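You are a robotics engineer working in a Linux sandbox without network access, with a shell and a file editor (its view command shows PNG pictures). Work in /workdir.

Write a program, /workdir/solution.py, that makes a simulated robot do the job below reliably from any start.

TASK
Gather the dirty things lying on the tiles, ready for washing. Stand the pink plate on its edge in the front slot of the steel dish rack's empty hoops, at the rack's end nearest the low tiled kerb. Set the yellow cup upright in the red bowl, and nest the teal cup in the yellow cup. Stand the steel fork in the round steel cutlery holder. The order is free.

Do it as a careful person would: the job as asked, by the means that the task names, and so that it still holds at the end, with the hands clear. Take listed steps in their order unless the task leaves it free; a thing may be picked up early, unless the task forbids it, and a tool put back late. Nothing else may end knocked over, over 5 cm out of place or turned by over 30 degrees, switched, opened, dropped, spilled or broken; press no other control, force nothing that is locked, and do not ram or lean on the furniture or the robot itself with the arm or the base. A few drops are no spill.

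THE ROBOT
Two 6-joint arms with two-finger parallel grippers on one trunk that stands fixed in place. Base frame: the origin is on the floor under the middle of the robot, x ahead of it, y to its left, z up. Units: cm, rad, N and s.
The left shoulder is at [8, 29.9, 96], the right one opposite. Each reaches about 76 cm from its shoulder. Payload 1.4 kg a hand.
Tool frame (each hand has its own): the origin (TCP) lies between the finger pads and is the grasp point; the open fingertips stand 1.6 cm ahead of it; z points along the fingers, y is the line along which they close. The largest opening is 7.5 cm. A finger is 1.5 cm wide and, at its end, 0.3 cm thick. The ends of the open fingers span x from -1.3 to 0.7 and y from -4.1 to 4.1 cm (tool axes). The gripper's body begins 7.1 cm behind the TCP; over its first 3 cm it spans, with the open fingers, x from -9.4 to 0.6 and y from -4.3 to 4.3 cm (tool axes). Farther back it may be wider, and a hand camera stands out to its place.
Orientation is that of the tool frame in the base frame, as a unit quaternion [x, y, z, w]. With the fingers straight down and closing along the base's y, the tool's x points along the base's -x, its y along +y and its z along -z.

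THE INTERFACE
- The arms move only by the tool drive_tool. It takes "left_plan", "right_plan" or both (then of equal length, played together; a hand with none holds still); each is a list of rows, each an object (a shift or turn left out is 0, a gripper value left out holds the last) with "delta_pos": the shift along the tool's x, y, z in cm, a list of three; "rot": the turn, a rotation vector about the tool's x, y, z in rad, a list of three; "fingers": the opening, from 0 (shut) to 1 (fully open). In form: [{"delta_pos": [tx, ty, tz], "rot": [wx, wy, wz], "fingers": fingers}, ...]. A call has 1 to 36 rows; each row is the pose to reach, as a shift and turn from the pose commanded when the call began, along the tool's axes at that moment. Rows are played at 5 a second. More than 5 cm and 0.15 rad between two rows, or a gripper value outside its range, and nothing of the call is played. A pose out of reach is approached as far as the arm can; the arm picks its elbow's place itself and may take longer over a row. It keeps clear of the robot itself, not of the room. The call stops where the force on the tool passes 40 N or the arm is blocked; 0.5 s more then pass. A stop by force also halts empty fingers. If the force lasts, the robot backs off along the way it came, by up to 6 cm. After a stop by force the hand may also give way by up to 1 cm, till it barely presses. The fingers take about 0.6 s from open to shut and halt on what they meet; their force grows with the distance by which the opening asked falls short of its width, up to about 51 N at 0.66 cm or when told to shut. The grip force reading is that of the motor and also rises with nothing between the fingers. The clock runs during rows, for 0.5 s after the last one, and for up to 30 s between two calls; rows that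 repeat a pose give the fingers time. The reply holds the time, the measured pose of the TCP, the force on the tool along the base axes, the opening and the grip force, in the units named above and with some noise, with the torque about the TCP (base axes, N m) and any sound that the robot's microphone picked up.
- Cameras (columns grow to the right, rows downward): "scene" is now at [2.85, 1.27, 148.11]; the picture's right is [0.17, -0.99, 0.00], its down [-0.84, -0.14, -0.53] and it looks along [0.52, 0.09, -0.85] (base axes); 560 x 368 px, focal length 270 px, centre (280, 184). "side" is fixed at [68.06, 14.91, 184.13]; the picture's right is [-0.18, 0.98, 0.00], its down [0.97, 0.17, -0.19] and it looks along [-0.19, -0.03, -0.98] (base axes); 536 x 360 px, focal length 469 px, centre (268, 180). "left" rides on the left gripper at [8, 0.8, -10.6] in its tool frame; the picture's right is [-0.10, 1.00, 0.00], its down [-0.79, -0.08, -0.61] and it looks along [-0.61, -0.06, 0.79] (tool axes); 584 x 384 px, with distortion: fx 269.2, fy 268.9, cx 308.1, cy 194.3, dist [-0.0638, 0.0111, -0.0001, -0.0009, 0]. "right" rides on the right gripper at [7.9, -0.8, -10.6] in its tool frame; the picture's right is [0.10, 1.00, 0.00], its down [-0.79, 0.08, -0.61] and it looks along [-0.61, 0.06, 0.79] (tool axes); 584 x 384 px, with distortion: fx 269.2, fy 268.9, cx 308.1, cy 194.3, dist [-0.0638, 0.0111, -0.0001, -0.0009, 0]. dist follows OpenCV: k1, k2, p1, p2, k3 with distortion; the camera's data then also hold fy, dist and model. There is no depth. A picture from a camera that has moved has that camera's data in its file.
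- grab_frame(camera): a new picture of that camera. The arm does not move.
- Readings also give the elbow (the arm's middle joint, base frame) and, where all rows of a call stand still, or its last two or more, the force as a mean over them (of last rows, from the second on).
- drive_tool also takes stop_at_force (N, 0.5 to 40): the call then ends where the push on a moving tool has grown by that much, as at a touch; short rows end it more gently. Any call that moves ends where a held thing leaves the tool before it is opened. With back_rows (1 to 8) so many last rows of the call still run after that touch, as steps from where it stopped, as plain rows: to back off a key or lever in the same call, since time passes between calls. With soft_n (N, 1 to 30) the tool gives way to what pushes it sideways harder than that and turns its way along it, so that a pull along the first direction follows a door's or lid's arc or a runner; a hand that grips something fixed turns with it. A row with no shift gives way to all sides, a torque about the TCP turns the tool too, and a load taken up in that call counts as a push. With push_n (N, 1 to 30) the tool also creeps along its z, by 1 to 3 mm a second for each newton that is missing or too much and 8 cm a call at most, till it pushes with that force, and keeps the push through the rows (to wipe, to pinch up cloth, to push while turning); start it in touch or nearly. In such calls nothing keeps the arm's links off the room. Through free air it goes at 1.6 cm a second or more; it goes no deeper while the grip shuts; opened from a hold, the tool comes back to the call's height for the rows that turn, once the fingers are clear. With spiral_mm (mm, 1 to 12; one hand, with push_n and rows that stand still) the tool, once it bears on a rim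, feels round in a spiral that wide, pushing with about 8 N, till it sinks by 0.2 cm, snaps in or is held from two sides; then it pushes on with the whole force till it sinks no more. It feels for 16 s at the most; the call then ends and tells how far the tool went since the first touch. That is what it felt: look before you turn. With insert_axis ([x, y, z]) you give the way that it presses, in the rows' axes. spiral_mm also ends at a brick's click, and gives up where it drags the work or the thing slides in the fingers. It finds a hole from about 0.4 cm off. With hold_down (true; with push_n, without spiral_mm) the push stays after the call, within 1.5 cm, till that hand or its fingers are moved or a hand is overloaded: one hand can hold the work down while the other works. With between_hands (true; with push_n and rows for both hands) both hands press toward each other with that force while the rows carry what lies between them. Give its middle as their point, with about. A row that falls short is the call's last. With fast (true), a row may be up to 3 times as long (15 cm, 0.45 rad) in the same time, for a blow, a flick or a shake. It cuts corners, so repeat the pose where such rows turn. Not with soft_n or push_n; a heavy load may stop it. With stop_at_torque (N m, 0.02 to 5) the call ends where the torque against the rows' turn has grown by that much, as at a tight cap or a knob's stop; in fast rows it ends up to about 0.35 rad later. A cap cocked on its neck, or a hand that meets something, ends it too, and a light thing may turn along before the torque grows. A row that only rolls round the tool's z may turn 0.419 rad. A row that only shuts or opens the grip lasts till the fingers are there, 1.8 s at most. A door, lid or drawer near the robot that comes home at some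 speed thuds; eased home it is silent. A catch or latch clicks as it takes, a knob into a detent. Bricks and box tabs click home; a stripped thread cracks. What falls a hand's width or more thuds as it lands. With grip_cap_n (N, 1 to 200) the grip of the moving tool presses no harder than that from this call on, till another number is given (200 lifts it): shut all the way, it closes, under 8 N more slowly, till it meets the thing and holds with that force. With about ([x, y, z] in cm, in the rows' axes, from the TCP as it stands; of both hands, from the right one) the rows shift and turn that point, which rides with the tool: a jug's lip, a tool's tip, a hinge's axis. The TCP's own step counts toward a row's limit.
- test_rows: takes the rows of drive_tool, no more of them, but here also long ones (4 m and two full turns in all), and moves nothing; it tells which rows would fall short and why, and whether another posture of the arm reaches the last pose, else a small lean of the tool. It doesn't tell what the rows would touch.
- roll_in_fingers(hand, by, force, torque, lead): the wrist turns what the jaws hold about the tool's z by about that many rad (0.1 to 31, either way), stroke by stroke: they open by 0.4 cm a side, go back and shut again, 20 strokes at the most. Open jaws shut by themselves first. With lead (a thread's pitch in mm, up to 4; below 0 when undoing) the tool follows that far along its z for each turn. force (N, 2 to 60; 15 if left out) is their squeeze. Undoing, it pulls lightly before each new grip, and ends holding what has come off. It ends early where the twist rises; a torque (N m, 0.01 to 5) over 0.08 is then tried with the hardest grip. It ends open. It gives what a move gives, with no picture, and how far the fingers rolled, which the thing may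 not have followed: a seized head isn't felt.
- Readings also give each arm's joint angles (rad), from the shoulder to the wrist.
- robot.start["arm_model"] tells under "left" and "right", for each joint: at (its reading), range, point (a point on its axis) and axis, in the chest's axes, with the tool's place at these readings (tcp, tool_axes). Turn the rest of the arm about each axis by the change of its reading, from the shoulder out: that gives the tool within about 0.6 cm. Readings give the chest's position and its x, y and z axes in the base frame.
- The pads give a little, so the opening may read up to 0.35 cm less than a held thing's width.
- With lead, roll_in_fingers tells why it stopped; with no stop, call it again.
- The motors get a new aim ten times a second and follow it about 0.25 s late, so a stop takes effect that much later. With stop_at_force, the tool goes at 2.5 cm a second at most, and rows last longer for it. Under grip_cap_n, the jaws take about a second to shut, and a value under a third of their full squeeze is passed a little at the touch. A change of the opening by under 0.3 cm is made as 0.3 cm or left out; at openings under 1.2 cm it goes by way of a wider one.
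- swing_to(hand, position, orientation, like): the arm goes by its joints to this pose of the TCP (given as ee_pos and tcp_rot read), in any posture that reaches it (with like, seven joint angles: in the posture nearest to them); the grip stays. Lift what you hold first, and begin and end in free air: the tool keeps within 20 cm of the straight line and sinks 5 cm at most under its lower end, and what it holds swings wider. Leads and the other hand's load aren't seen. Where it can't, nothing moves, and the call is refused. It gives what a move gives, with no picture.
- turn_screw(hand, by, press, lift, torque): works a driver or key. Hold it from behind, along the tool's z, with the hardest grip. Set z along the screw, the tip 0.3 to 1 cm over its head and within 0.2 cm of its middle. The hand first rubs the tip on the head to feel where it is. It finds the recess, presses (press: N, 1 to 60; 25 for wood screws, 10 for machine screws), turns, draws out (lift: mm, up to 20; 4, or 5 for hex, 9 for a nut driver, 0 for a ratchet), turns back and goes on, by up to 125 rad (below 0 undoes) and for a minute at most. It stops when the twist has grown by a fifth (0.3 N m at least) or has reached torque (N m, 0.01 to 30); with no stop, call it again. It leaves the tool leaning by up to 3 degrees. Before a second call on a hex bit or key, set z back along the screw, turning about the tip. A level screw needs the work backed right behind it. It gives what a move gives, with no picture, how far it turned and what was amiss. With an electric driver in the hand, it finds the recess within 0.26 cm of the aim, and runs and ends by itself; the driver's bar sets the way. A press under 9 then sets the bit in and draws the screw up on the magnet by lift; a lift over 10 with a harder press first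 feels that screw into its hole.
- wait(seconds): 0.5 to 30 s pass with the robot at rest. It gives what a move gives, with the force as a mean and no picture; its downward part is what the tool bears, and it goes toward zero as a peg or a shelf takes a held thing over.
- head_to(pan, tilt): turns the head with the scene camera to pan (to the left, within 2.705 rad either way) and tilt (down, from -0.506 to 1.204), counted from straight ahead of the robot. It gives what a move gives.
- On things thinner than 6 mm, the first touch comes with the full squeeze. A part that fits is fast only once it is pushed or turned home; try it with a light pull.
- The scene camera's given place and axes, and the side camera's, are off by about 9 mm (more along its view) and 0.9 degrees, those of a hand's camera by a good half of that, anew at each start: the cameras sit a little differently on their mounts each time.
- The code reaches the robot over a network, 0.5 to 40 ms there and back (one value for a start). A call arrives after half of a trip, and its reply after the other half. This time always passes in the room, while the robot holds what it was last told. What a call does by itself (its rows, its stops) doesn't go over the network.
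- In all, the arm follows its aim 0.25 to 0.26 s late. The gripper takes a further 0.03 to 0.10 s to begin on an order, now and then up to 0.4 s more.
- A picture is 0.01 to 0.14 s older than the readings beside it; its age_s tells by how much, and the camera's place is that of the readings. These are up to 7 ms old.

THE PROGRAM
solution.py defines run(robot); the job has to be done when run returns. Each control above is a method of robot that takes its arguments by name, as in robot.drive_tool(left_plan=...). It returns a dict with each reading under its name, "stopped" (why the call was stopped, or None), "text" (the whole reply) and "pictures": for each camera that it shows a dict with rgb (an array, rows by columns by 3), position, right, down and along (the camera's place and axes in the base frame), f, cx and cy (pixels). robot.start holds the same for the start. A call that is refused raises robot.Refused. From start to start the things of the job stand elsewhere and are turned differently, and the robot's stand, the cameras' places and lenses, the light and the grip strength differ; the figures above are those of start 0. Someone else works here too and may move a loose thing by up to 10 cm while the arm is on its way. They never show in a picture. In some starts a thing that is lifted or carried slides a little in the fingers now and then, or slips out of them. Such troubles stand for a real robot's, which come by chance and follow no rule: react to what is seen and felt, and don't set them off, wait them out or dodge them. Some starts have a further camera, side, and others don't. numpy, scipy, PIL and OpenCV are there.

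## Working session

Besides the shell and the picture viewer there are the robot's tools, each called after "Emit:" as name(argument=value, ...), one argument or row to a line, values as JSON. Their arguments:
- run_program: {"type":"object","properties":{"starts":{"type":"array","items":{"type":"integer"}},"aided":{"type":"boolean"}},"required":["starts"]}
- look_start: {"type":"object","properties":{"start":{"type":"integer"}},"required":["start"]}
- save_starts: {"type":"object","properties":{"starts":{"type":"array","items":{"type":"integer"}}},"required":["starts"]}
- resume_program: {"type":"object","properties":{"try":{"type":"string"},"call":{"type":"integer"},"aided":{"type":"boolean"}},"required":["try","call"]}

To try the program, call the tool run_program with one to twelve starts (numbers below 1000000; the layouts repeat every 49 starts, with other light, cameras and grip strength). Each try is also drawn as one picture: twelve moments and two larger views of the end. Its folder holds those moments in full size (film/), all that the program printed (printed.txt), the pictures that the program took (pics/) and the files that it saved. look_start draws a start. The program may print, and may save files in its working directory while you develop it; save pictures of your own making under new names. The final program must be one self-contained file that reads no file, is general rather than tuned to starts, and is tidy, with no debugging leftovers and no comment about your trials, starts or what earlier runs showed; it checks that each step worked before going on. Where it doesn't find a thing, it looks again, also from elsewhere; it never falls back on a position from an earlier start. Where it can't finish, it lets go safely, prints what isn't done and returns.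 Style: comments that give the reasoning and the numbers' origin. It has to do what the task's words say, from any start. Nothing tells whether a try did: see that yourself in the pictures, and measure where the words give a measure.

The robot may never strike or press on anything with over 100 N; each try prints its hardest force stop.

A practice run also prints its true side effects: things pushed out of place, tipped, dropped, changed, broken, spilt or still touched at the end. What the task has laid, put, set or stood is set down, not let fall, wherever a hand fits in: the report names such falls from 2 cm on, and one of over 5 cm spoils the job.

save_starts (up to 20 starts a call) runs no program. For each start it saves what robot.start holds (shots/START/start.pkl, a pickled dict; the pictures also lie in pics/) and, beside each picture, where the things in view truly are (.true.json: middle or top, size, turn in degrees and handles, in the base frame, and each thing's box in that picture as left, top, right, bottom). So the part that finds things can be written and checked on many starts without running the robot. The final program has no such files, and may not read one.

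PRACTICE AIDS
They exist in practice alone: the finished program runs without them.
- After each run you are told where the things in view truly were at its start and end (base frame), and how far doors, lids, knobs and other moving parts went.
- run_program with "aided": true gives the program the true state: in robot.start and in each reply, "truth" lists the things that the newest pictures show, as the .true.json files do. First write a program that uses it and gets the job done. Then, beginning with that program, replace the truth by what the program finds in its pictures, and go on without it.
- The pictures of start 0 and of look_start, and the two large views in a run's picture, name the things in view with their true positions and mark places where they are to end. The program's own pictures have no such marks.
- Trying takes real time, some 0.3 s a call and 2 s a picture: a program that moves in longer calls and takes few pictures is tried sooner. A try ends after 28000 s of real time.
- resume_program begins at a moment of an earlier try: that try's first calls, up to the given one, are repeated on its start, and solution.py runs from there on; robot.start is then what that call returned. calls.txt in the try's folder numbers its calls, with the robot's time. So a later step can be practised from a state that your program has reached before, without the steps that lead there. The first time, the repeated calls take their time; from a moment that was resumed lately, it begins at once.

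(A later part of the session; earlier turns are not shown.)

```bash
cd /workdir; wc -l src/*.py dev/*.py; cat dev/build.sh; cat src/p1_geometry.py src/p2_room.py
```

```text
   195 src/p1_geometry.py
   187 src/p2_room.py
   105 src/p3_things.py
   105 src/p3b_steel.py
    66 src/p4_space.py
   213 src/p5_arm.py
   183 src/p6_job.py
   337 src/p7_steps.py
    50 dev/base.py
    16 dev/data.py
    49 dev/dbg.py
    38 dev/e_cup.py
    20 dev/e_plate1.py
    40 dev/e_plate2.py
    22 dev/fake.py
    37 dev/lib.py
    12 dev/mont.py
    36 dev/mv.py
    79 dev/reg.py
     5 dev/t2.py
    31 dev/t3.py
     9 dev/t4.py
    22 dev/t_cal.py
    11 dev/t_crop.py
    15 dev/t_crop2.py
     5 dev/t_cupv.py
    36 dev/t_flex.py
    17 dev/t_flex2.py
    19 dev/t_fork.py
    23 dev/t_fork2.py
    12 dev/t_geom.py
    15 dev/t_hold.py
    10 dev/t_park.py
    36 dev/t_plan.py
    11 dev/t_room.py
    25 dev/t_shape.py
    28 dev/t_shape2.py
    17 dev/t_steel.py
    23 dev/t_steel2.py
  2160 total
#!/bin/bash
# usage: build.sh [extra files]
cd /workdir; cat src/p[0-9]*.py "$@" > solution.py; python3 -c "import ast;ast.parse(open('solution.py').read())"; wc -l solution.py
import copy
import itertools
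import math

import cv2
import numpy as np
from scipy.ndimage import gaussian_filter1d, map_coordinates
from scipy.optimize import least_squares
from scipy.spatial.transform import Rotation


class Trouble(Exception):
    """A step did not work out; the message says what was seen or felt."""


# --------------------------------------------------------------------------------------------
# Geometry. Poses are 4 x 4 matrices, lengths are in cm.
# --------------------------------------------------------------------------------------------
DEG = math.pi / 180
UP = np.array([0.0, 0.0, 1.0])


def unit(v):
    return np.asarray(v, float) / np.linalg.norm(v)


def shift(x=0.0, y=0.0, z=0.0):
    pose = np.eye(4)
    pose[:3, 3] = x, y, z
    return pose


def turn(axis, angle):
    """Turn about x (0), y (1) or z (2)."""
    pose = np.eye(4)
    a, b = (axis + 1) % 3, (axis + 2) % 3
    pose[a, a] = pose[b, b] = math.cos(angle)
    pose[b, a] = math.sin(angle)
    pose[a, b] = -pose[b, a]
    return pose


def twist(six):
    """The pose made of a shift and a rotation vector."""
    pose = shift(*six[:3])
    pose[:3, :3] = cv2.Rodrigues(np.array(six[3:], float))[0]
    return pose


def untwist(pose):
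    return np.r_[pose[:3, 3], Rotation.from_matrix(pose[:3, :3]).as_rotvec()]


def inverse(pose):
    back = np.eye(4)
    back[:3, :3] = pose[:3, :3].T
    back[:3, 3] = -pose[:3, :3].T @ pose[:3, 3]
    return back


def carry(pose, points):
    return np.asarray(points, float) @ pose[:3, :3].T + pose[:3, 3]


def apart(a, b):
    """Distance and angle between two poses."""
    cosine = (np.sum(a[:3, :3] * b[:3, :3]) - 1) / 2
    return np.linalg.norm(a[:3, 3] - b[:3, 3]), math.acos(min(1.0, max(-1.0, cosine)))


def between(a, b, count):
    """Evenly spaced poses after a, up to b."""
    step = untwist(inverse(a) @ b)
    return [a @ twist(step * (k + 1) / count) for k in range(count)]


def circle(radius, z=0.0, count=48):
    angles = np.arange(count) * 2 * math.pi / count
    return np.column_stack([radius * np.cos(angles), radius * np.sin(angles), np.full(count, z)])


def jacobian(function, x, step=1e-4):
    at_x = function(x)
    return np.column_stack([(function(x + step * e) - at_x) / step for e in np.eye(len(x))])


# --------------------------------------------------------------------------------------------
# Arm kinematics, in closed form from the axes in robot.start["arm_model"]: a turning base,
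# three parallel joints, a sideways joint and a roll. The left arm counts three joints the
# other way round.
# --------------------------------------------------------------------------------------------
UPPER_ARM, FOREARM, WRIST_LINK, FOREARM_KINK = 26.4, 25.225, 7.4, 0.2405
WRIST_IN_TOOL = np.array([-4.4, 0.0, -16.63])
JOINT_LOW = np.array([-2.583, -1.536, 0.035, -1.536, 0.035, -2.059])
JOINT_HIGH = np.array([3.019, 2.059, 3.054, 1.536, 3.107, 2.059])
FINGERS_DOWN = np.diag([-1.0, 1.0, -1.0, 1.0])
FULL_GAP = 7.5


def links(side, q):
    """Poses of upper arm, forearm, wrist link and tool in the base frame; side is 1 for left."""
    upper = shift(6, 30 * side, 96) @ turn(2, -side * q[0]) @ shift(2) @ turn(1, q[1])
    fore = upper @ shift(z=UPPER_ARM) @ turn(1, q[2])
    wrist = (fore @ turn(1, -FOREARM_KINK) @ shift(z=FOREARM)
             @ turn(1, q[3] + FOREARM_KINK - math.pi) @ shift(z=-WRIST_LINK))
    tool = (wrist @ turn(0, side * (q[4] - math.pi / 2)) @ turn(2, side * q[5])
            @ FINGERS_DOWN @ shift(*-WRIST_IN_TOOL))
    return upper, fore, wrist, tool


def forward(side, q):
    return links(side, q)[3]


def backward(side, tool):
    """Joint angles for a tool pose, elbow up, or None if it is too far away."""
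    x, y, z = carry(tool, WRIST_IN_TOOL) - (6, 30 * side, 96)
    yaw = math.atan2(y, x)
    local = turn(2, -yaw) @ tool @ FINGERS_DOWN
    pitch = math.atan2(local[0, 2], local[2, 2])
    sideways = math.asin(min(1.0, max(-1.0, -local[1, 2])))
    roll = math.atan2(local[1, 0], local[1, 1])
    out = math.hypot(x, y) - 2 + WRIST_LINK * math.sin(pitch)
    up = z + WRIST_LINK * math.cos(pitch)
    cosine = (out ** 2 + up ** 2 - UPPER_ARM ** 2 - FOREARM ** 2) / (2 * UPPER_ARM * FOREARM)
    if abs(cosine) > 1:
        return None
    bend = math.acos(cosine)
    lift = math.atan2(out, up) - math.atan2(FOREARM * math.sin(bend), UPPER_ARM + FOREARM * cosine)
    elbow = bend + FOREARM_KINK
    return np.array([-side * yaw, lift, elbow, pitch + math.pi - lift - elbow,
                     math.pi / 2 + side * sideways, side * roll])


def slack(q):
    """How far (rad) a posture stays from the joints' ends and from a fully stretched elbow."""
    if q is None:
        return -1.0
    return min((q - JOINT_LOW).min(), (JOINT_HIGH - q).min(), (q[2] - FOREARM_KINK) / 2)


# --------------------------------------------------------------------------------------------
# Pictures
# --------------------------------------------------------------------------------------------
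class View:
    """A picture together with its camera's pose."""

    def __init__(self, picture):
        self.rgb = picture["rgb"]
        u, _, v = np.linalg.svd(np.column_stack([picture[k] for k in ("right", "down", "along")]))
        self.pose = shift(*picture["position"])
        self.pose[:3, :3] = u @ v
        self.focal = np.array([picture["f"], picture.get("fy", picture["f"])], float)
        self.centre = np.array([picture["cx"], picture["cy"]], float)
        self.distortion = np.array(picture.get("dist", [0] * 5), float)
        # Logarithmic grey makes contrasts the same under any exposure.
        self.grey = np.log(cv2.cvtColor(self.rgb, cv2.COLOR_RGB2GRAY).astype(np.float32) + 12)

    def at(self, pose):
        other = copy.copy(self)
        other.pose = pose
        return other

    def project(self, points):
        """Pixels of points; those behind or far beside the camera land outside the picture."""
        local = (np.asarray(points, float) - self.pose[:3, 3]) @ self.pose[:3, :3]
        depth = np.maximum(local[..., 2], 1e-3)
        x, y = local[..., 0] / depth, local[..., 1] / depth
        k1, k2, p1, p2, k3 = self.distortion
        r2 = np.minimum(x * x + y * y, 2.5)
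        gain = 1 + r2 * (k1 + r2 * (k2 + r2 * k3))
        bent = np.stack([x * gain + 2 * p1 * x * y + p2 * (r2 + 2 * x * x),
                         y * gain + 2 * p2 * x * y + p1 * (r2 + 2 * y * y)], -1)
        return np.where(local[..., 2:] > 1, bent * self.focal + self.centre, -999.0)

    def rays(self, pixels):
        (fx, fy), (cx, cy) = self.focal, self.centre
        lens = np.array([[fx, 0, cx], [0, fy, cy], [0, 0, 1]])
        flat = cv2.undistortPoints(np.array(pixels, float).reshape(-1, 1, 2), lens, self.distortion)
        return np.column_stack([flat[:, 0], np.ones(len(flat))]) @ self.pose[:3, :3].T

    def on_level(self, pixels, z):
        rays, eye = self.rays(pixels), self.pose[:3, 3]
        return eye + rays * ((z - eye[2]) / rays[:, 2:])

    def sample(self, image, points):
        """Values of a float image where the points appear, NaN outside it."""
        return lookup(image, self.project(points))


def lookup(image, pixels):
    flat = pixels.reshape(-1, 2).astype(np.float32)
    padded = np.resize(flat, (-(-len(flat) // 1024), 1024, 2))   # remap wants a modest 2-D map
    values = cv2.remap(image, padded, None, cv2.INTER_LINEAR, borderValue=(np.nan,) * 4)
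    return values.reshape(-1, *image.shape[2:])[:len(flat)].reshape(pixels.shape[:-1] + image.shape[2:])


# --------------------------------------------------------------------------------------------
# The washing place. The room frame has its origin on the floor under the plate's slot, x into
# the rack, y toward the kerb and z up. The fixtures' shapes are given in this frame; where the
# frame lies is found in the pictures. Sizes are triangulated from camera views.
# --------------------------------------------------------------------------------------------
TILES = 75.0                                   # height of the counter
COUNTER_EDGE = -58.0
# Tile joints as (axis they are constant in, that coordinate, from, to).
TILE_JOINTS = [(0, -43.3, -58, 21), (0, -23.3, -58, 21), (1, 4.65, -56, -9),
               (1, -15.35, -56, -9), (1, -35.35, -56, -9), (1, -55.35, -56, -9)]
RAIL_TOP = 88.6                                # the rails that carry the hoops and the plate
HOOP_X = [-2.9, 3.0, 8.4, 13.3, 19.0, 24.4]    # the slot lies between the first two
HOOP_HALF_WIDTH, HOOP_RISE = 8.4, 5.8
FAR_HOOPS = (2.1, -52.0, 0.0)                  # the same hoops again, at the rack's other end


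def hoop(x, angles):
    return np.column_stack([np.full(len(angles), x), HOOP_HALF_WIDTH * np.sin(angles),
                            RAIL_TOP + HOOP_RISE * np.cos(angles)])


def joint_marks(view, reach):
    """Finds the dark tile joints within reach (cm) of where the view expects them.

    Returns the marks' rays in the camera's frame, their axes and their true coordinates.
    """
    across = np.arange(-reach - 0.7, reach + 0.71, 0.1)
    along = np.linspace(-1.4, 1.4, 9)
    marks = []
    for axis, place, first, last in TILE_JOINTS:
        stations = np.arange(first, last, 2.5)
        points = np.full((len(stations), len(along), len(across), 3), TILES)
        points[..., axis] = place + across
        points[..., 1 - axis] = (stations[:, None] + along)[..., None]
        grey = view.sample(view.grey, points)
        depth = np.nan_to_num(np.minimum(grey[..., :-14], grey[..., 14:]) - grey[..., 7:-7], nan=-1)
        # The tiles' dots are dark too, but only a joint is dark all along a station.
        depth = gaussian_filter1d(np.sort(depth, 1)[:, 2:6].mean(1), 1.0, axis=1)
        for profile, station in zip(depth, stations):
            k = profile.argmax()
            if profile[k] > 0.09 and 0 < k < len(profile) - 1:
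                weight = np.clip(profile - 0.4 * profile[k], 0, None)
                weight[np.abs(np.arange(len(profile)) - k) > 4] = 0
                point = np.full(3, TILES)
                point[axis], point[1 - axis] = place + np.average(across[7:-7], weights=weight), station
                marks.append((*point, axis, place))
    marks = np.reshape(marks, (-1, 5))
    return carry(inverse(view.pose), marks[:, :3]), marks[:, 3].astype(int), marks[:, 4]


def register(view, prior, guess=np.zeros(6)):
    """Corrects a camera pose of known uncertainty until the tile joints fit.

    Returns the correction (a twist in the camera's frame), its covariance and how many marks
    agree within a millimetre, counted for the direction of joints that has fewer.
    """
    x, stiffness = np.array(guess, float), np.linalg.inv(prior)
    for reach, scales in ((3.0, (1.0, 0.4)), (1.2, (0.3, 0.12)), (0.6, (0.07,))):
        rays, axes, places = joint_marks(view.at(view.pose @ twist(x)), reach)
        if len(rays) < 8:
            return np.zeros(6), prior, 0

        def misses(x):
            pose = view.pose @ twist(x)
            d = rays @ pose[:3, :3].T
            return pose[axes, 3] + d[np.arange(len(d)), axes] * (TILES - pose[2, 3]) / d[:, 2] - places

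        for scale in np.repeat(scales, 5):     # ever less weight for marks that do not fit
            miss, slope = misses(x), jacobian(misses, x)
            weighted = slope.T / (1 + (miss / scale) ** 2) ** 2 / 0.1 ** 2
            information = weighted @ slope + stiffness
            x = x - np.linalg.solve(information, weighted @ miss + stiffness @ x)
    return x, np.linalg.inv(information), np.bincount(axes[np.abs(misses(x)) < 0.1], minlength=2).min()


def tile_matches(view):
    """Poses of the base in the room frame at which the tile joints fit a view in the base frame."""
    steps = np.arange(-75, 75, 0.25)
    grid = np.stack([*np.meshgrid(steps, steps, indexing="ij"), np.full((len(steps),) * 2, TILES)], -1)
    middle = shift(50)                         # the middle of the arms' working space
    plan = np.nan_to_num(view.sample(view.grey, carry(middle, grid)))
    pattern = np.zeros((2, 121, 121), np.float32)            # 1 cm a cell, origin in the middle
    for axis, place, first, last in TILE_JOINTS:
        pattern[axis, 60 + round(place), 60 + first:60 + last] = 1
    found = []
    for degrees in np.arange(-80, 81, 1.5):    # the robot faces the counter, more or less
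        spin = cv2.getRotationMatrix2D((len(steps) / 2,) * 2, -degrees, 1)
        turned, score = cv2.warpAffine(plan, spin, plan.shape), 0
        for axis, image in enumerate((turned, turned.T)):
            smooth = cv2.blur(image, (13, 1))
            before, behind = np.roll(smooth, 3, 0), np.roll(smooth, -3, 0)
            depth = np.minimum(before, behind) - smooth - np.abs(before - behind) / 2
            lines = cv2.dilate(np.clip(depth - 0.04, 0, 0.12), np.ones((7, 1)))[::4, ::4]
            match = cv2.filter2D(lines, -1, pattern[axis], borderType=cv2.BORDER_CONSTANT)
            score = score + (match.T if axis else match)
        for i, j in np.argwhere(score == cv2.dilate(score, np.ones((9, 9)))):
            found.append((score[i, j], degrees, steps[4 * i], steps[4 * j]))
    return [inverse(middle @ turn(2, degrees * DEG) @ shift(x, y))
            for _, degrees, x, y in sorted(found, reverse=True)[:30]]


def rack_match(view, slop):
    """How well bright wires show where the empty hoops should be, give or take slop (cm)."""
    wires = np.vstack([hoop(x, np.linspace(-0.9, 0.9, 11)) for x in HOOP_X])
    wires = np.vstack([wires, wires + FAR_HOOPS])
    tries = np.array(list(itertools.product(np.arange(-slop, slop + 0.01, 0.4), [-slop, 0, slop], [0])))
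    points = wires + tries[:, None]
    wire, before, behind = (view.sample(view.grey, points + (dx, 0, 0)) for dx in (0, -2, 2))
    return np.clip(np.nan_to_num(wire - np.maximum(before, behind)), -0.1, 0.4).mean(1).max()


def scene_prior(pose):
    """Uncertainty of the scene camera's pose: its mount (0.9 cm, 0.9 degrees) and the stand."""
    def with_stand(x):
        return untwist(inverse(pose) @ shift(x[0], x[1]) @ turn(2, x[2]) @ pose)

    slope = jacobian(with_stand, np.zeros(3)) * (3.0, 3.0, 3 * DEG)
    return slope @ slope.T + np.diag([0.9] * 3 + [0.9 * DEG] * 3) ** 2


def locate_room(view):
    """Returns the scene camera's pose in the room frame and how well the rack matched.

    The tile joints repeat, so several frames fit them; the hoops pick the right one.
    """
    candidates = [view.at(base @ view.pose) for base in tile_matches(view)]
    best = (None, 0.0)
    for placed in sorted(candidates, key=lambda c: -rack_match(c, 2.0))[:8]:
        x, _, agreeing = register(placed, scene_prior(placed.pose))
        match = rack_match(placed.at(placed.pose @ twist(x)), 0.8) * min(1, agreeing / 18)
        if match > best[1]:
            best = (placed.pose @ twist(x), match)
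    return best


# --------------------------------------------------------------------------------------------
# The fingers as the hand camera sees them
# --------------------------------------------------------------------------------------------
# Corners of a finger's outline in the tool frame, y counted outward from the pad.
FINGER_OUTLINE = np.array([[0.42, 3.23, -6.9], [0.37, 0.9, -1.0], [0.42, 0.37, 1.68],
                           [0.31, 0.11, 1.70], [-0.87, 0.05, 1.42], [-4.83, 0.29, -2.82]])


def fit_hand_camera(view, gap):
    """The camera's true pose in the tool frame, from the outline of the open fingers.

    The mount is off by about 5 mm, too much for a thin fork. The view is in the tool frame.
    """
    pieces = list(zip(FINGER_OUTLINE, FINGER_OUTLINE[1:], (10, 10, 2, 4, 12)))
    points = np.vstack([a + np.outer((np.arange(n) + 0.5) / n, b - a) for a, b, n in pieces])
    ways = np.vstack([np.tile(unit(b - a), (n, 1)) for a, b, n in pieces])
    half, mirror = len(points), np.array([1, -1, 1])
    points = points + (0, gap / 2, 0)
    points, ways = np.vstack([points, points * mirror]), np.vstack([ways, -ways * mirror])
    bright = cv2.GaussianBlur(np.log(view.rgb.astype(np.float32).max(2) + 12), (0, 0), 0.8)

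    def value(pixels):
        return map_coordinates(bright, [pixels[..., 1], pixels[..., 0]], order=1, mode="nearest")

    def seen(x, points=points):
        return view.at(view.pose @ twist(x)).project(points)

    def outward(x):
        way = seen(x, points + 0.01 * ways) - seen(x)
        return np.column_stack([-way[:, 1], way[:, 0]]) / np.linalg.norm(way, axis=1)[:, None]

    # First slide each dark outline over the picture, then settle on the edges themselves.
    x = np.zeros(6)
    pixels, normals = seen(x), outward(x)
    slides = np.array(list(itertools.product(range(-36, 37), repeat=2)), float)
    for finger in (slice(0, half), slice(half, None)):
        slid = pixels[finger] + slides[:, None]
        contrast = value(slid + 3 * normals[finger]) - value(slid - 3 * normals[finger])
        pixels[finger] = slid[np.clip(contrast, -0.3, 0.5).mean(1).argmax()]
    x[:3] = least_squares(lambda t: (seen(np.r_[t, 0, 0, 0]) - pixels).ravel(), x[:3]).x
    steps = np.arange(-4, 4.1, 0.25)[:, None, None]
    for _ in range(3):
        normals = outward(x)
        near = seen(x) + steps * normals
        rise = np.exp(value(near + 0.7 * normals)) - np.exp(value(near - 0.7 * normals))
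        edges = near[rise.argmax(0), np.arange(len(points))]
        clear = value(edges + 2.5 * normals) - value(edges - 2.5 * normals) > 0.3
        x = least_squares(lambda x: np.r_[((seen(x) - edges) * normals).sum(1) * clear,
                                          x[:3] / 0.5, x[3:] / 0.006], x, loss="soft_l1").x
    return view.pose @ twist(x), clear.mean()
```

```bash
cd /workdir; cat src/p3_things.py src/p3b_steel.py src/p4_space.py
```

```text
# --------------------------------------------------------------------------------------------
# The loose things. A thing's frame has its origin in the middle of its underside, z up.
# --------------------------------------------------------------------------------------------
class Thing:
    """Points on its outside, spheres that fill it, and its pose in the room if that is known."""

    def __init__(self, name, points, spheres=None):
        self.name, self.points, self.spheres = name, points, spheres
        self.pose = None


class Round(Thing):
    """A round thing, given by rings (radius, height) and, if it has one, by its colour."""

    def __init__(self, name, rings, hues=None, saturation=None, spheres=None):
        super().__init__(name, np.vstack([circle(radius, z) for radius, z in rings]), spheres)
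        self.hues, self.saturation = hues, saturation
        self.radius, self.height = np.max(rings, 0)

    def coloured(self, view):
        """Its colour's pixels. The limit is half its usual saturation, so edges come out true."""
        hue, saturation, value = cv2.split(cv2.cvtColor(view.rgb.astype(np.float32), cv2.COLOR_RGB2HSV))
        mask = (((hue - self.hues[0]) % 360 < self.hues[1] - self.hues[0])
                & (saturation > self.saturation) & (value > 35)).astype(np.uint8)
        return cv2.morphologyEx(mask, cv2.MORPH_OPEN, cv2.getStructuringElement(cv2.MORPH_CROSS, (3, 3)))


def convex_mask(view, points):
    mask = np.zeros(view.grey.shape, np.uint8)
    pixels = view.project(points)
    pixels = pixels[pixels[:, 0] != -999]
    if len(pixels) > 2:
        cv2.fillConvexPoly(mask, cv2.convexHull(np.round(pixels).astype(np.int32)), 1)
    return mask


COMPASS = circle(1, count=72)[:, :2]
SLIDING = np.array([3.0, 3.0, 0, 0, 0, 0])     # how far a pose may be off: standing on its base,
LOOSE = np.array([1.5, 1.5, 1.5, 0.3, 0.3, 0])  # or free in the air


def fit_outline(view, thing, pose, spread):
    """Moves a pose until the thing's outline touches its coloured patch from all sides.

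    Where something hides the thing, the patch falls short of the outline, so such misses count
    for little. Returns the pose and the share of the outline that touches (0 for no fit).
    """
    count, labels = cv2.connectedComponents(thing.coloured(view))
    inside = np.bincount(labels[convex_mask(view, carry(pose, thing.points)) > 0], minlength=count)
    ours = (inside > 0.25 * np.bincount(labels.ravel())) & (inside > 8)
    ours[0] = False
    patch = ours[labels].astype(np.uint8)
    if patch.sum() < 40:
        return pose, 0.0
    corners = cv2.convexHull(cv2.findNonZero(patch))[:, 0]
    extremes = corners[(corners @ COMPASS.T).argmax(0)]
    free = np.all((extremes > 2) & (extremes < np.array(patch.shape[::-1]) - 3), 1)
    if free.sum() < 12:
        return pose, 0.0
    reach = (extremes * COMPASS).sum(1)[free]

    def misses(x):
        pixels = view.project(carry(pose @ twist(x * spread), thing.points))
        return (pixels[pixels[:, 0] != -999] @ COMPASS[free].T).max(0, initial=-999) - reach

    x = np.zeros(6)
    for scale in np.repeat([20, 8, 4, 2], 3):
        miss, slope = misses(x), jacobian(misses, x)
        weight = np.where(miss > 0, 1 / (1 + (miss / scale) ** 2) ** 2, 1 / np.hypot(1, miss / scale))
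        weighted = slope.T * weight / 4            # neighbouring directions share their errors
        x = x - np.linalg.solve(weighted @ slope + np.eye(6), weighted @ miss + x)
    miss, pose = misses(x), pose @ twist(x * spread)
    outline = convex_mask(view, carry(pose, thing.points))
    slop = 1.0 + 0.15 * view.focal[0] / np.linalg.norm(pose[:3, 3] - view.pose[:3, 3])
    spilt = 1 - np.sum(patch & cv2.dilate(outline, np.ones((5, 5)))) / patch.sum()
    if spilt > 0.06 or patch.sum() < 0.15 * outline.sum():
        return pose, 0.0
    return pose, np.sum(np.abs(miss) < slop) / len(COMPASS)


def on_counter(point):
    """The stretch of counter in front of the rack, where the job's things can be."""
    return COUNTER_EDGE - 3 < point[0] < -9 and -52 < point[1] < 36


def search_standing(view, thing, level=TILES):
    """Tries every patch of the thing's colour as the thing standing upright at that level."""
    count, _, stats, middles = cv2.connectedComponentsWithStats(thing.coloured(view))
    fits = [(None, 0.0)]
    for k in range(1, count):
        x, y, _ = view.on_level(middles[k], level + 0.6 * thing.height)[0]
        if stats[k, cv2.CC_STAT_AREA] > 40 and on_counter((x, y)):
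            fits.append(fit_outline(view, thing, shift(x, y, level), SLIDING))
    return max(fits, key=lambda fit: fit[1])


CUP_RINGS = [(2.45, 0), (2.8, 1), (3.2, 3), (3.45, 5), (3.72, 8.05)]
BOWL_RINGS = [(3.7, 0), (5.2, 1), (6.0, 2), (6.7, 4), (7.9, 6.5)]
PLATE_RINGS = [(5.5, 0), (10.8, 3.3), (10.75, 3.45)]
HOLDER_RINGS = [(4.9, 0), (5.0, 11.5)]
CUP_SPHERES = np.array([(0, 0, 2.4, 2.9), (0, 0, 5.3, 3.7)])
PLATE_SPHERES = np.array([(*point, 1.5) for point in circle(9.3, 2.7, 16)]
                         + [(*point, 2.0) for point in circle(5.3, 1.7, 8)])


# Steel has no colour of its own, so the holder and the fork are found by their shapes.
HOLDER_RIM, HOLDER_TOP, HOLDER_FLOOR = 4.8, 86.5, 75.4


def search_holder(view):
    """Finds the holder by its rim, a thin bright ring with darkness inside; returns pose, score."""
    cell = 0.2
    xs, ys = np.arange(COUNTER_EDGE - 3, -11, cell), np.arange(-57, 30, cell)
    grid = np.stack([*np.meshgrid(xs, ys, indexing="ij"), np.full((len(xs), len(ys)), HOLDER_TOP)], -1)
    plan = view.sample(view.grey, grid)
    tiles = np.median(np.r_[plan[~np.isnan(plan)], 0])

    def moved(offset):
        return cv2.warpAffine(plan, np.array([[1, 0, -offset[1] / cell], [0, 1, -offset[0] / cell]]),
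                              plan.shape[::-1], borderValue=np.nan)

    score = np.zeros_like(plan)
    for way in circle(1, count=24):
        rim, inside, outside = (moved(way * (HOLDER_RIM + d)) for d in (0, -0.8, 0.8))
        ring = np.min([rim - inside - 0.1, rim - outside + 0.15, 2 * (tiles - inside)], 0) / 0.3
        score += np.nan_to_num(np.clip(ring, 0, 1) + 0.1 * np.tanh(ring / 3)) / 24
    i, j = np.unravel_index(score.argmax(), score.shape)
    return shift(xs[i], ys[j], TILES), score[i, j]


# The fork's frame: origin on the tiles under its middle, x toward the tines.
FORK_X = (-9.7, -8.5, -5.0, 0.0, 1.5, 4.0, 5.5, 7.5, 9.7)
FORK_HEIGHT = (0.15, 0.2, 0.7, 1.2, 1.25, 0.25, 0.15, 0.8, 2.1)
FORK_WIDTH = (0.9, 1.0, 0.95, 0.55, 0.8, 2.4, 2.5, 2.5, 2.4)


def fork_points(x, across=0.0, beyond=0.0):
    """Points at x along the fork; across runs from -1 to 1 between its edges, beyond adds cm."""
    x, across, beyond = np.broadcast_arrays(x, across, beyond)
    y = across * np.interp(x, FORK_X, FORK_WIDTH) / 2 + beyond
    return np.stack([x, y, np.interp(x, FORK_X, FORK_HEIGHT)], -1)


FORK_POINTS = fork_points(np.linspace(-9.7, 9.7, 14)[:, None], (-1, 1)).reshape(-1, 3)
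FORK_SPHERES = np.array([(*point, 1.2) for point in fork_points(np.linspace(-8.7, 8.7, 9))])


def rust(view):
    """How much each pixel looks like the brown stain on the tines, from 0 to 1."""
    red, green, blue = np.log(view.rgb.astype(np.float32) + 12).transpose(2, 0, 1)
    warm, yellow = red - green, green - blue
    grey = np.hypot(warm, yellow) < 0.2        # the camera's colour cast shows on grey things
    warm, yellow = warm - np.median(warm[grey]), yellow - np.median(yellow[grey])
    return np.clip((warm + yellow / 2 - 0.08) / 0.25, 0, 1) * (yellow > -0.03) * (yellow < 1.5 * warm + 0.05)


def fork_scores(view, stain, poses):
    """How well the picture shows the fork at each pose: (stained tines, handle), each up to 1."""
    def placed(points):
        turned = np.einsum("pij,...j->p...i", poses[:, :3, :3], points)
        return turned + poses[:, :3, 3].reshape(-1, *[1] * (points.ndim - 1), 3)

    def seen(image, points):
        return view.sample(image, placed(points))

    tines = np.linspace(5.0, 9.0, 6)[:, None]
    around = np.vstack([fork_points(tines, (-1, 1), (-0.5, 0.5)).reshape(-1, 3),
                        fork_points(np.array([[3.0], [10.7]]), np.linspace(-0.8, 0.8, 4)).reshape(-1, 3)])
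    stained = (np.nan_to_num(seen(stain, fork_points(tines, np.linspace(-0.8, 0.8, 6)))).mean((1, 2))
               - np.nan_to_num(seen(stain, around)).mean(1))
    # The handle mirrors its surroundings: piece by piece it is brighter or darker than both sides.
    stations = np.linspace(-9.2, 3.4, 15)[:, None]
    middle = np.median(seen(view.grey, fork_points(stations, (-0.6, -0.2, 0.2, 0.6))), -1)
    sides = seen(view.grey, fork_points(stations, (-1, 1), (-0.35, 0.35)))
    eye, spine = view.pose[:3, 3], placed(fork_points(stations[:, 0]))
    behind = eye + (spine - eye) * (eye[2] - TILES) / (eye[2] - spine[..., 2:])
    off_joints = np.min([np.abs(behind[..., axis] - place) for axis, place, _, _ in TILE_JOINTS], 0) > 0.4
    contrast = np.maximum(middle - sides.max(-1), 0.6 * off_joints * (sides.min(-1) - middle))
    return stained, np.nan_to_num(np.tanh(np.maximum(contrast, 0) / 0.25)).mean(1)


def best_fork(view, stain, poses):
    stained, handle = fork_scores(view, stain, np.array(poses))
    score = np.sqrt(np.maximum(stained, 0)) * handle
    return poses[score.argmax()], score.max()


def search_fork(view, others):
    """Tries every brown patch on the tiles, but on no other thing, as the fork's tines."""
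    stain = rust(view)
    for thing in others:
        if thing.pose is not None:
            stain *= 1 - convex_mask(view, carry(thing.pose, thing.points * (1.15, 1.15, 1)))
    patches = cv2.morphologyEx((stain > 0.4).astype(np.uint8), cv2.MORPH_CLOSE, np.ones((3, 3)))
    count, _, stats, middles = cv2.connectedComponentsWithStats(patches)
    fits = [(None, 0.0)]
    for k in range(1, count):
        spot = view.on_level(middles[k], TILES + 0.5)[0]
        size = stats[k, cv2.CC_STAT_AREA] * (np.linalg.norm(spot - view.pose[:3, 3]) / view.focal[0]) ** 2
        if 1 < size < 40 and on_counter(spot + (3, 0, 0)):
            poses = [shift(*spot[:2], TILES) @ turn(2, yaw * DEG) @ shift(-x, y)
                     for yaw in range(0, 360, 3) for x in (5.5, 6.5, 7.5) for y in (-0.4, 0, 0.4)]
            pose, score = best_fork(view, stain, poses)
            for step in (0.2, 0.07):
                moves = itertools.product(np.arange(-2, 3) * step, repeat=3)
                pose, score = best_fork(view, stain, [pose @ shift(2 * x, y) @ turn(2, a / 8) for x, y, a in moves])
            fits.append((pose, score))
    return max(fits, key=lambda fit: fit[1])


# --------------------------------------------------------------------------------------------
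# Free space. The robot and its load are clouds of spheres (x, y, z, radius); the room is made
# of boxes and upright cylinders.
# --------------------------------------------------------------------------------------------
FIXED_BOXES = np.array([                       # x from, to; y from, to; z from, to
    (-200, 200, -200, 200, 0, TILES),          # the counter's level
    (37, 200, -200, 200, 0, 250),              # back wall
    (-200, 200, -200, -95, 0, 250),            # side wall
    (-60, 37, -95, -72, 0, 106),               # ledge along it
    (-60, 37, -95, -80, 0, 135),               # what stands on the ledge
    (-50, -39, -90, -64, 108, 123),            # tap with its lever
    (-31, 37, 24, 33, 0, 80),                  # kerb
    (-11.5, 30, -62, 9.5, 0, RAIL_TOP + 0.3),  # rack up to its rails
    (-12, 0, -7, 13, 0, 78),                   # slab under the rack's foot
    (2.4, 30, -9, 9, 0, 95),                   # hoops behind the slot
    (-3.6, -2.2, -6, 6, 0, 94.8),              # the first hoop, its top
    (-3.6, -2.2, -9, 9, 0, 92.5),              # and its flanks
    (-6, 30, -62, -9.5, 0, 104),               # dishes in the rack
    (28, 37, -64, 11, 0, 125),                 # the rack's tall back
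    (-16, -6, -21, -15, 90, 98),               # a pan's handle sticking out of the rack
    (-30, -12, -64, -55, 0, 98),               # handle of the wok turner
    (-55, -17, -70, -56, 84, 89)], float)      # the pot's handles
FIXED_CYLINDERS = [(-36, -63, 14.8, 88)]       # x, y, radius, top: the wash pot
OWN_BOXES = np.array([(-10, 17, -44, 44, 0, 90), (-12, 3, -7, 7, 0, 160)], float)   # shelf and mast

FINGER_SPHERES = np.array([                    # y counted outward from the pad
    (-0.15, 0.15, 1.15, 0.5), (-0.7, 0.3, -0.3, 1.0), (-0.6, 0.7, -2.5, 1.1), (-3.0, 0.3, -2.5, 1.0),
    (-0.8, 1.3, -5.0, 1.5), (-3.5, 0.8, -5.0, 1.5), (-6.0, 0.3, -5.0, 1.0),
    (-1.0, 1.8, -7.5, 1.6), (-4.4, 1.5, -7.5, 1.8), (-7.8, 1.0, -7.5, 1.6)])
HAND_SPHERES = np.array(
    [(x, y, -8.8, 1.9) for x in (-7.7, -4.4, -1.1) for y in (-2.7, 0, 2.7)]        # the jaws' slide
    + [(-4.4, 0, -12.5, 3.6), (-4.4, 0, -16.6, 4.0)]                               # the motors
    + [(2.0, 0, -12.0, 1.8), (5.2, 0, -12.0, 1.8), (8.7, 0, -11.7, 2.8)])          # the camera
LINK_SPHERES = (
    np.array([(0, 0, 11, 4.5), (0, 0, 18, 5.0), (0, 0, 26, 6.5)]),                 # upper arm
    np.array([(-5, 0, 2, 6.0), (-6, 0, 9, 4.5), (-6, 0, 15, 4.2), (-6, 0, 20, 4.2), (-6, 0, 24.5, 4.5)]),
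    np.array([(0, 0, 3.5, 4.0), (6, 0, 0, 4.0), (4.5, 0, 4.5, 3.5)]))              # wrist link


def hand_spheres(gap):
    finger = FINGER_SPHERES + (0, gap / 2, 0, 0)
    return np.vstack([finger, finger * (1, -1, 1, 1), HAND_SPHERES])


def carry_spheres(pose, spheres):
    return np.column_stack([carry(pose, spheres[:, :3]), spheres[:, 3]])


def box_gaps(spheres, boxes):
    beyond = np.maximum(boxes[:, 0::2] - spheres[:, None, :3], spheres[:, None, :3] - boxes[:, 1::2])
    outside = np.linalg.norm(np.maximum(beyond, 0), axis=2) + np.minimum(beyond.max(2), 0)
    return outside - spheres[:, 3:]


def cylinder_gaps(spheres, cylinders):
    cylinders = np.asarray(cylinders, float)
    aside = np.linalg.norm(spheres[:, None, :2] - cylinders[:, :2], axis=2) - cylinders[:, 2]
    above = spheres[:, 2:3] - cylinders[:, 3]
    outside = np.hypot(np.maximum(aside, 0), np.maximum(above, 0))
    return outside + np.minimum(np.maximum(aside, above), 0) - spheres[:, 3:]


def sphere_gaps(spheres, others):
    return np.linalg.norm(spheres[:, None, :3] - others[:, :3], axis=2) - spheres[:, 3:] - others[:, 3]
```

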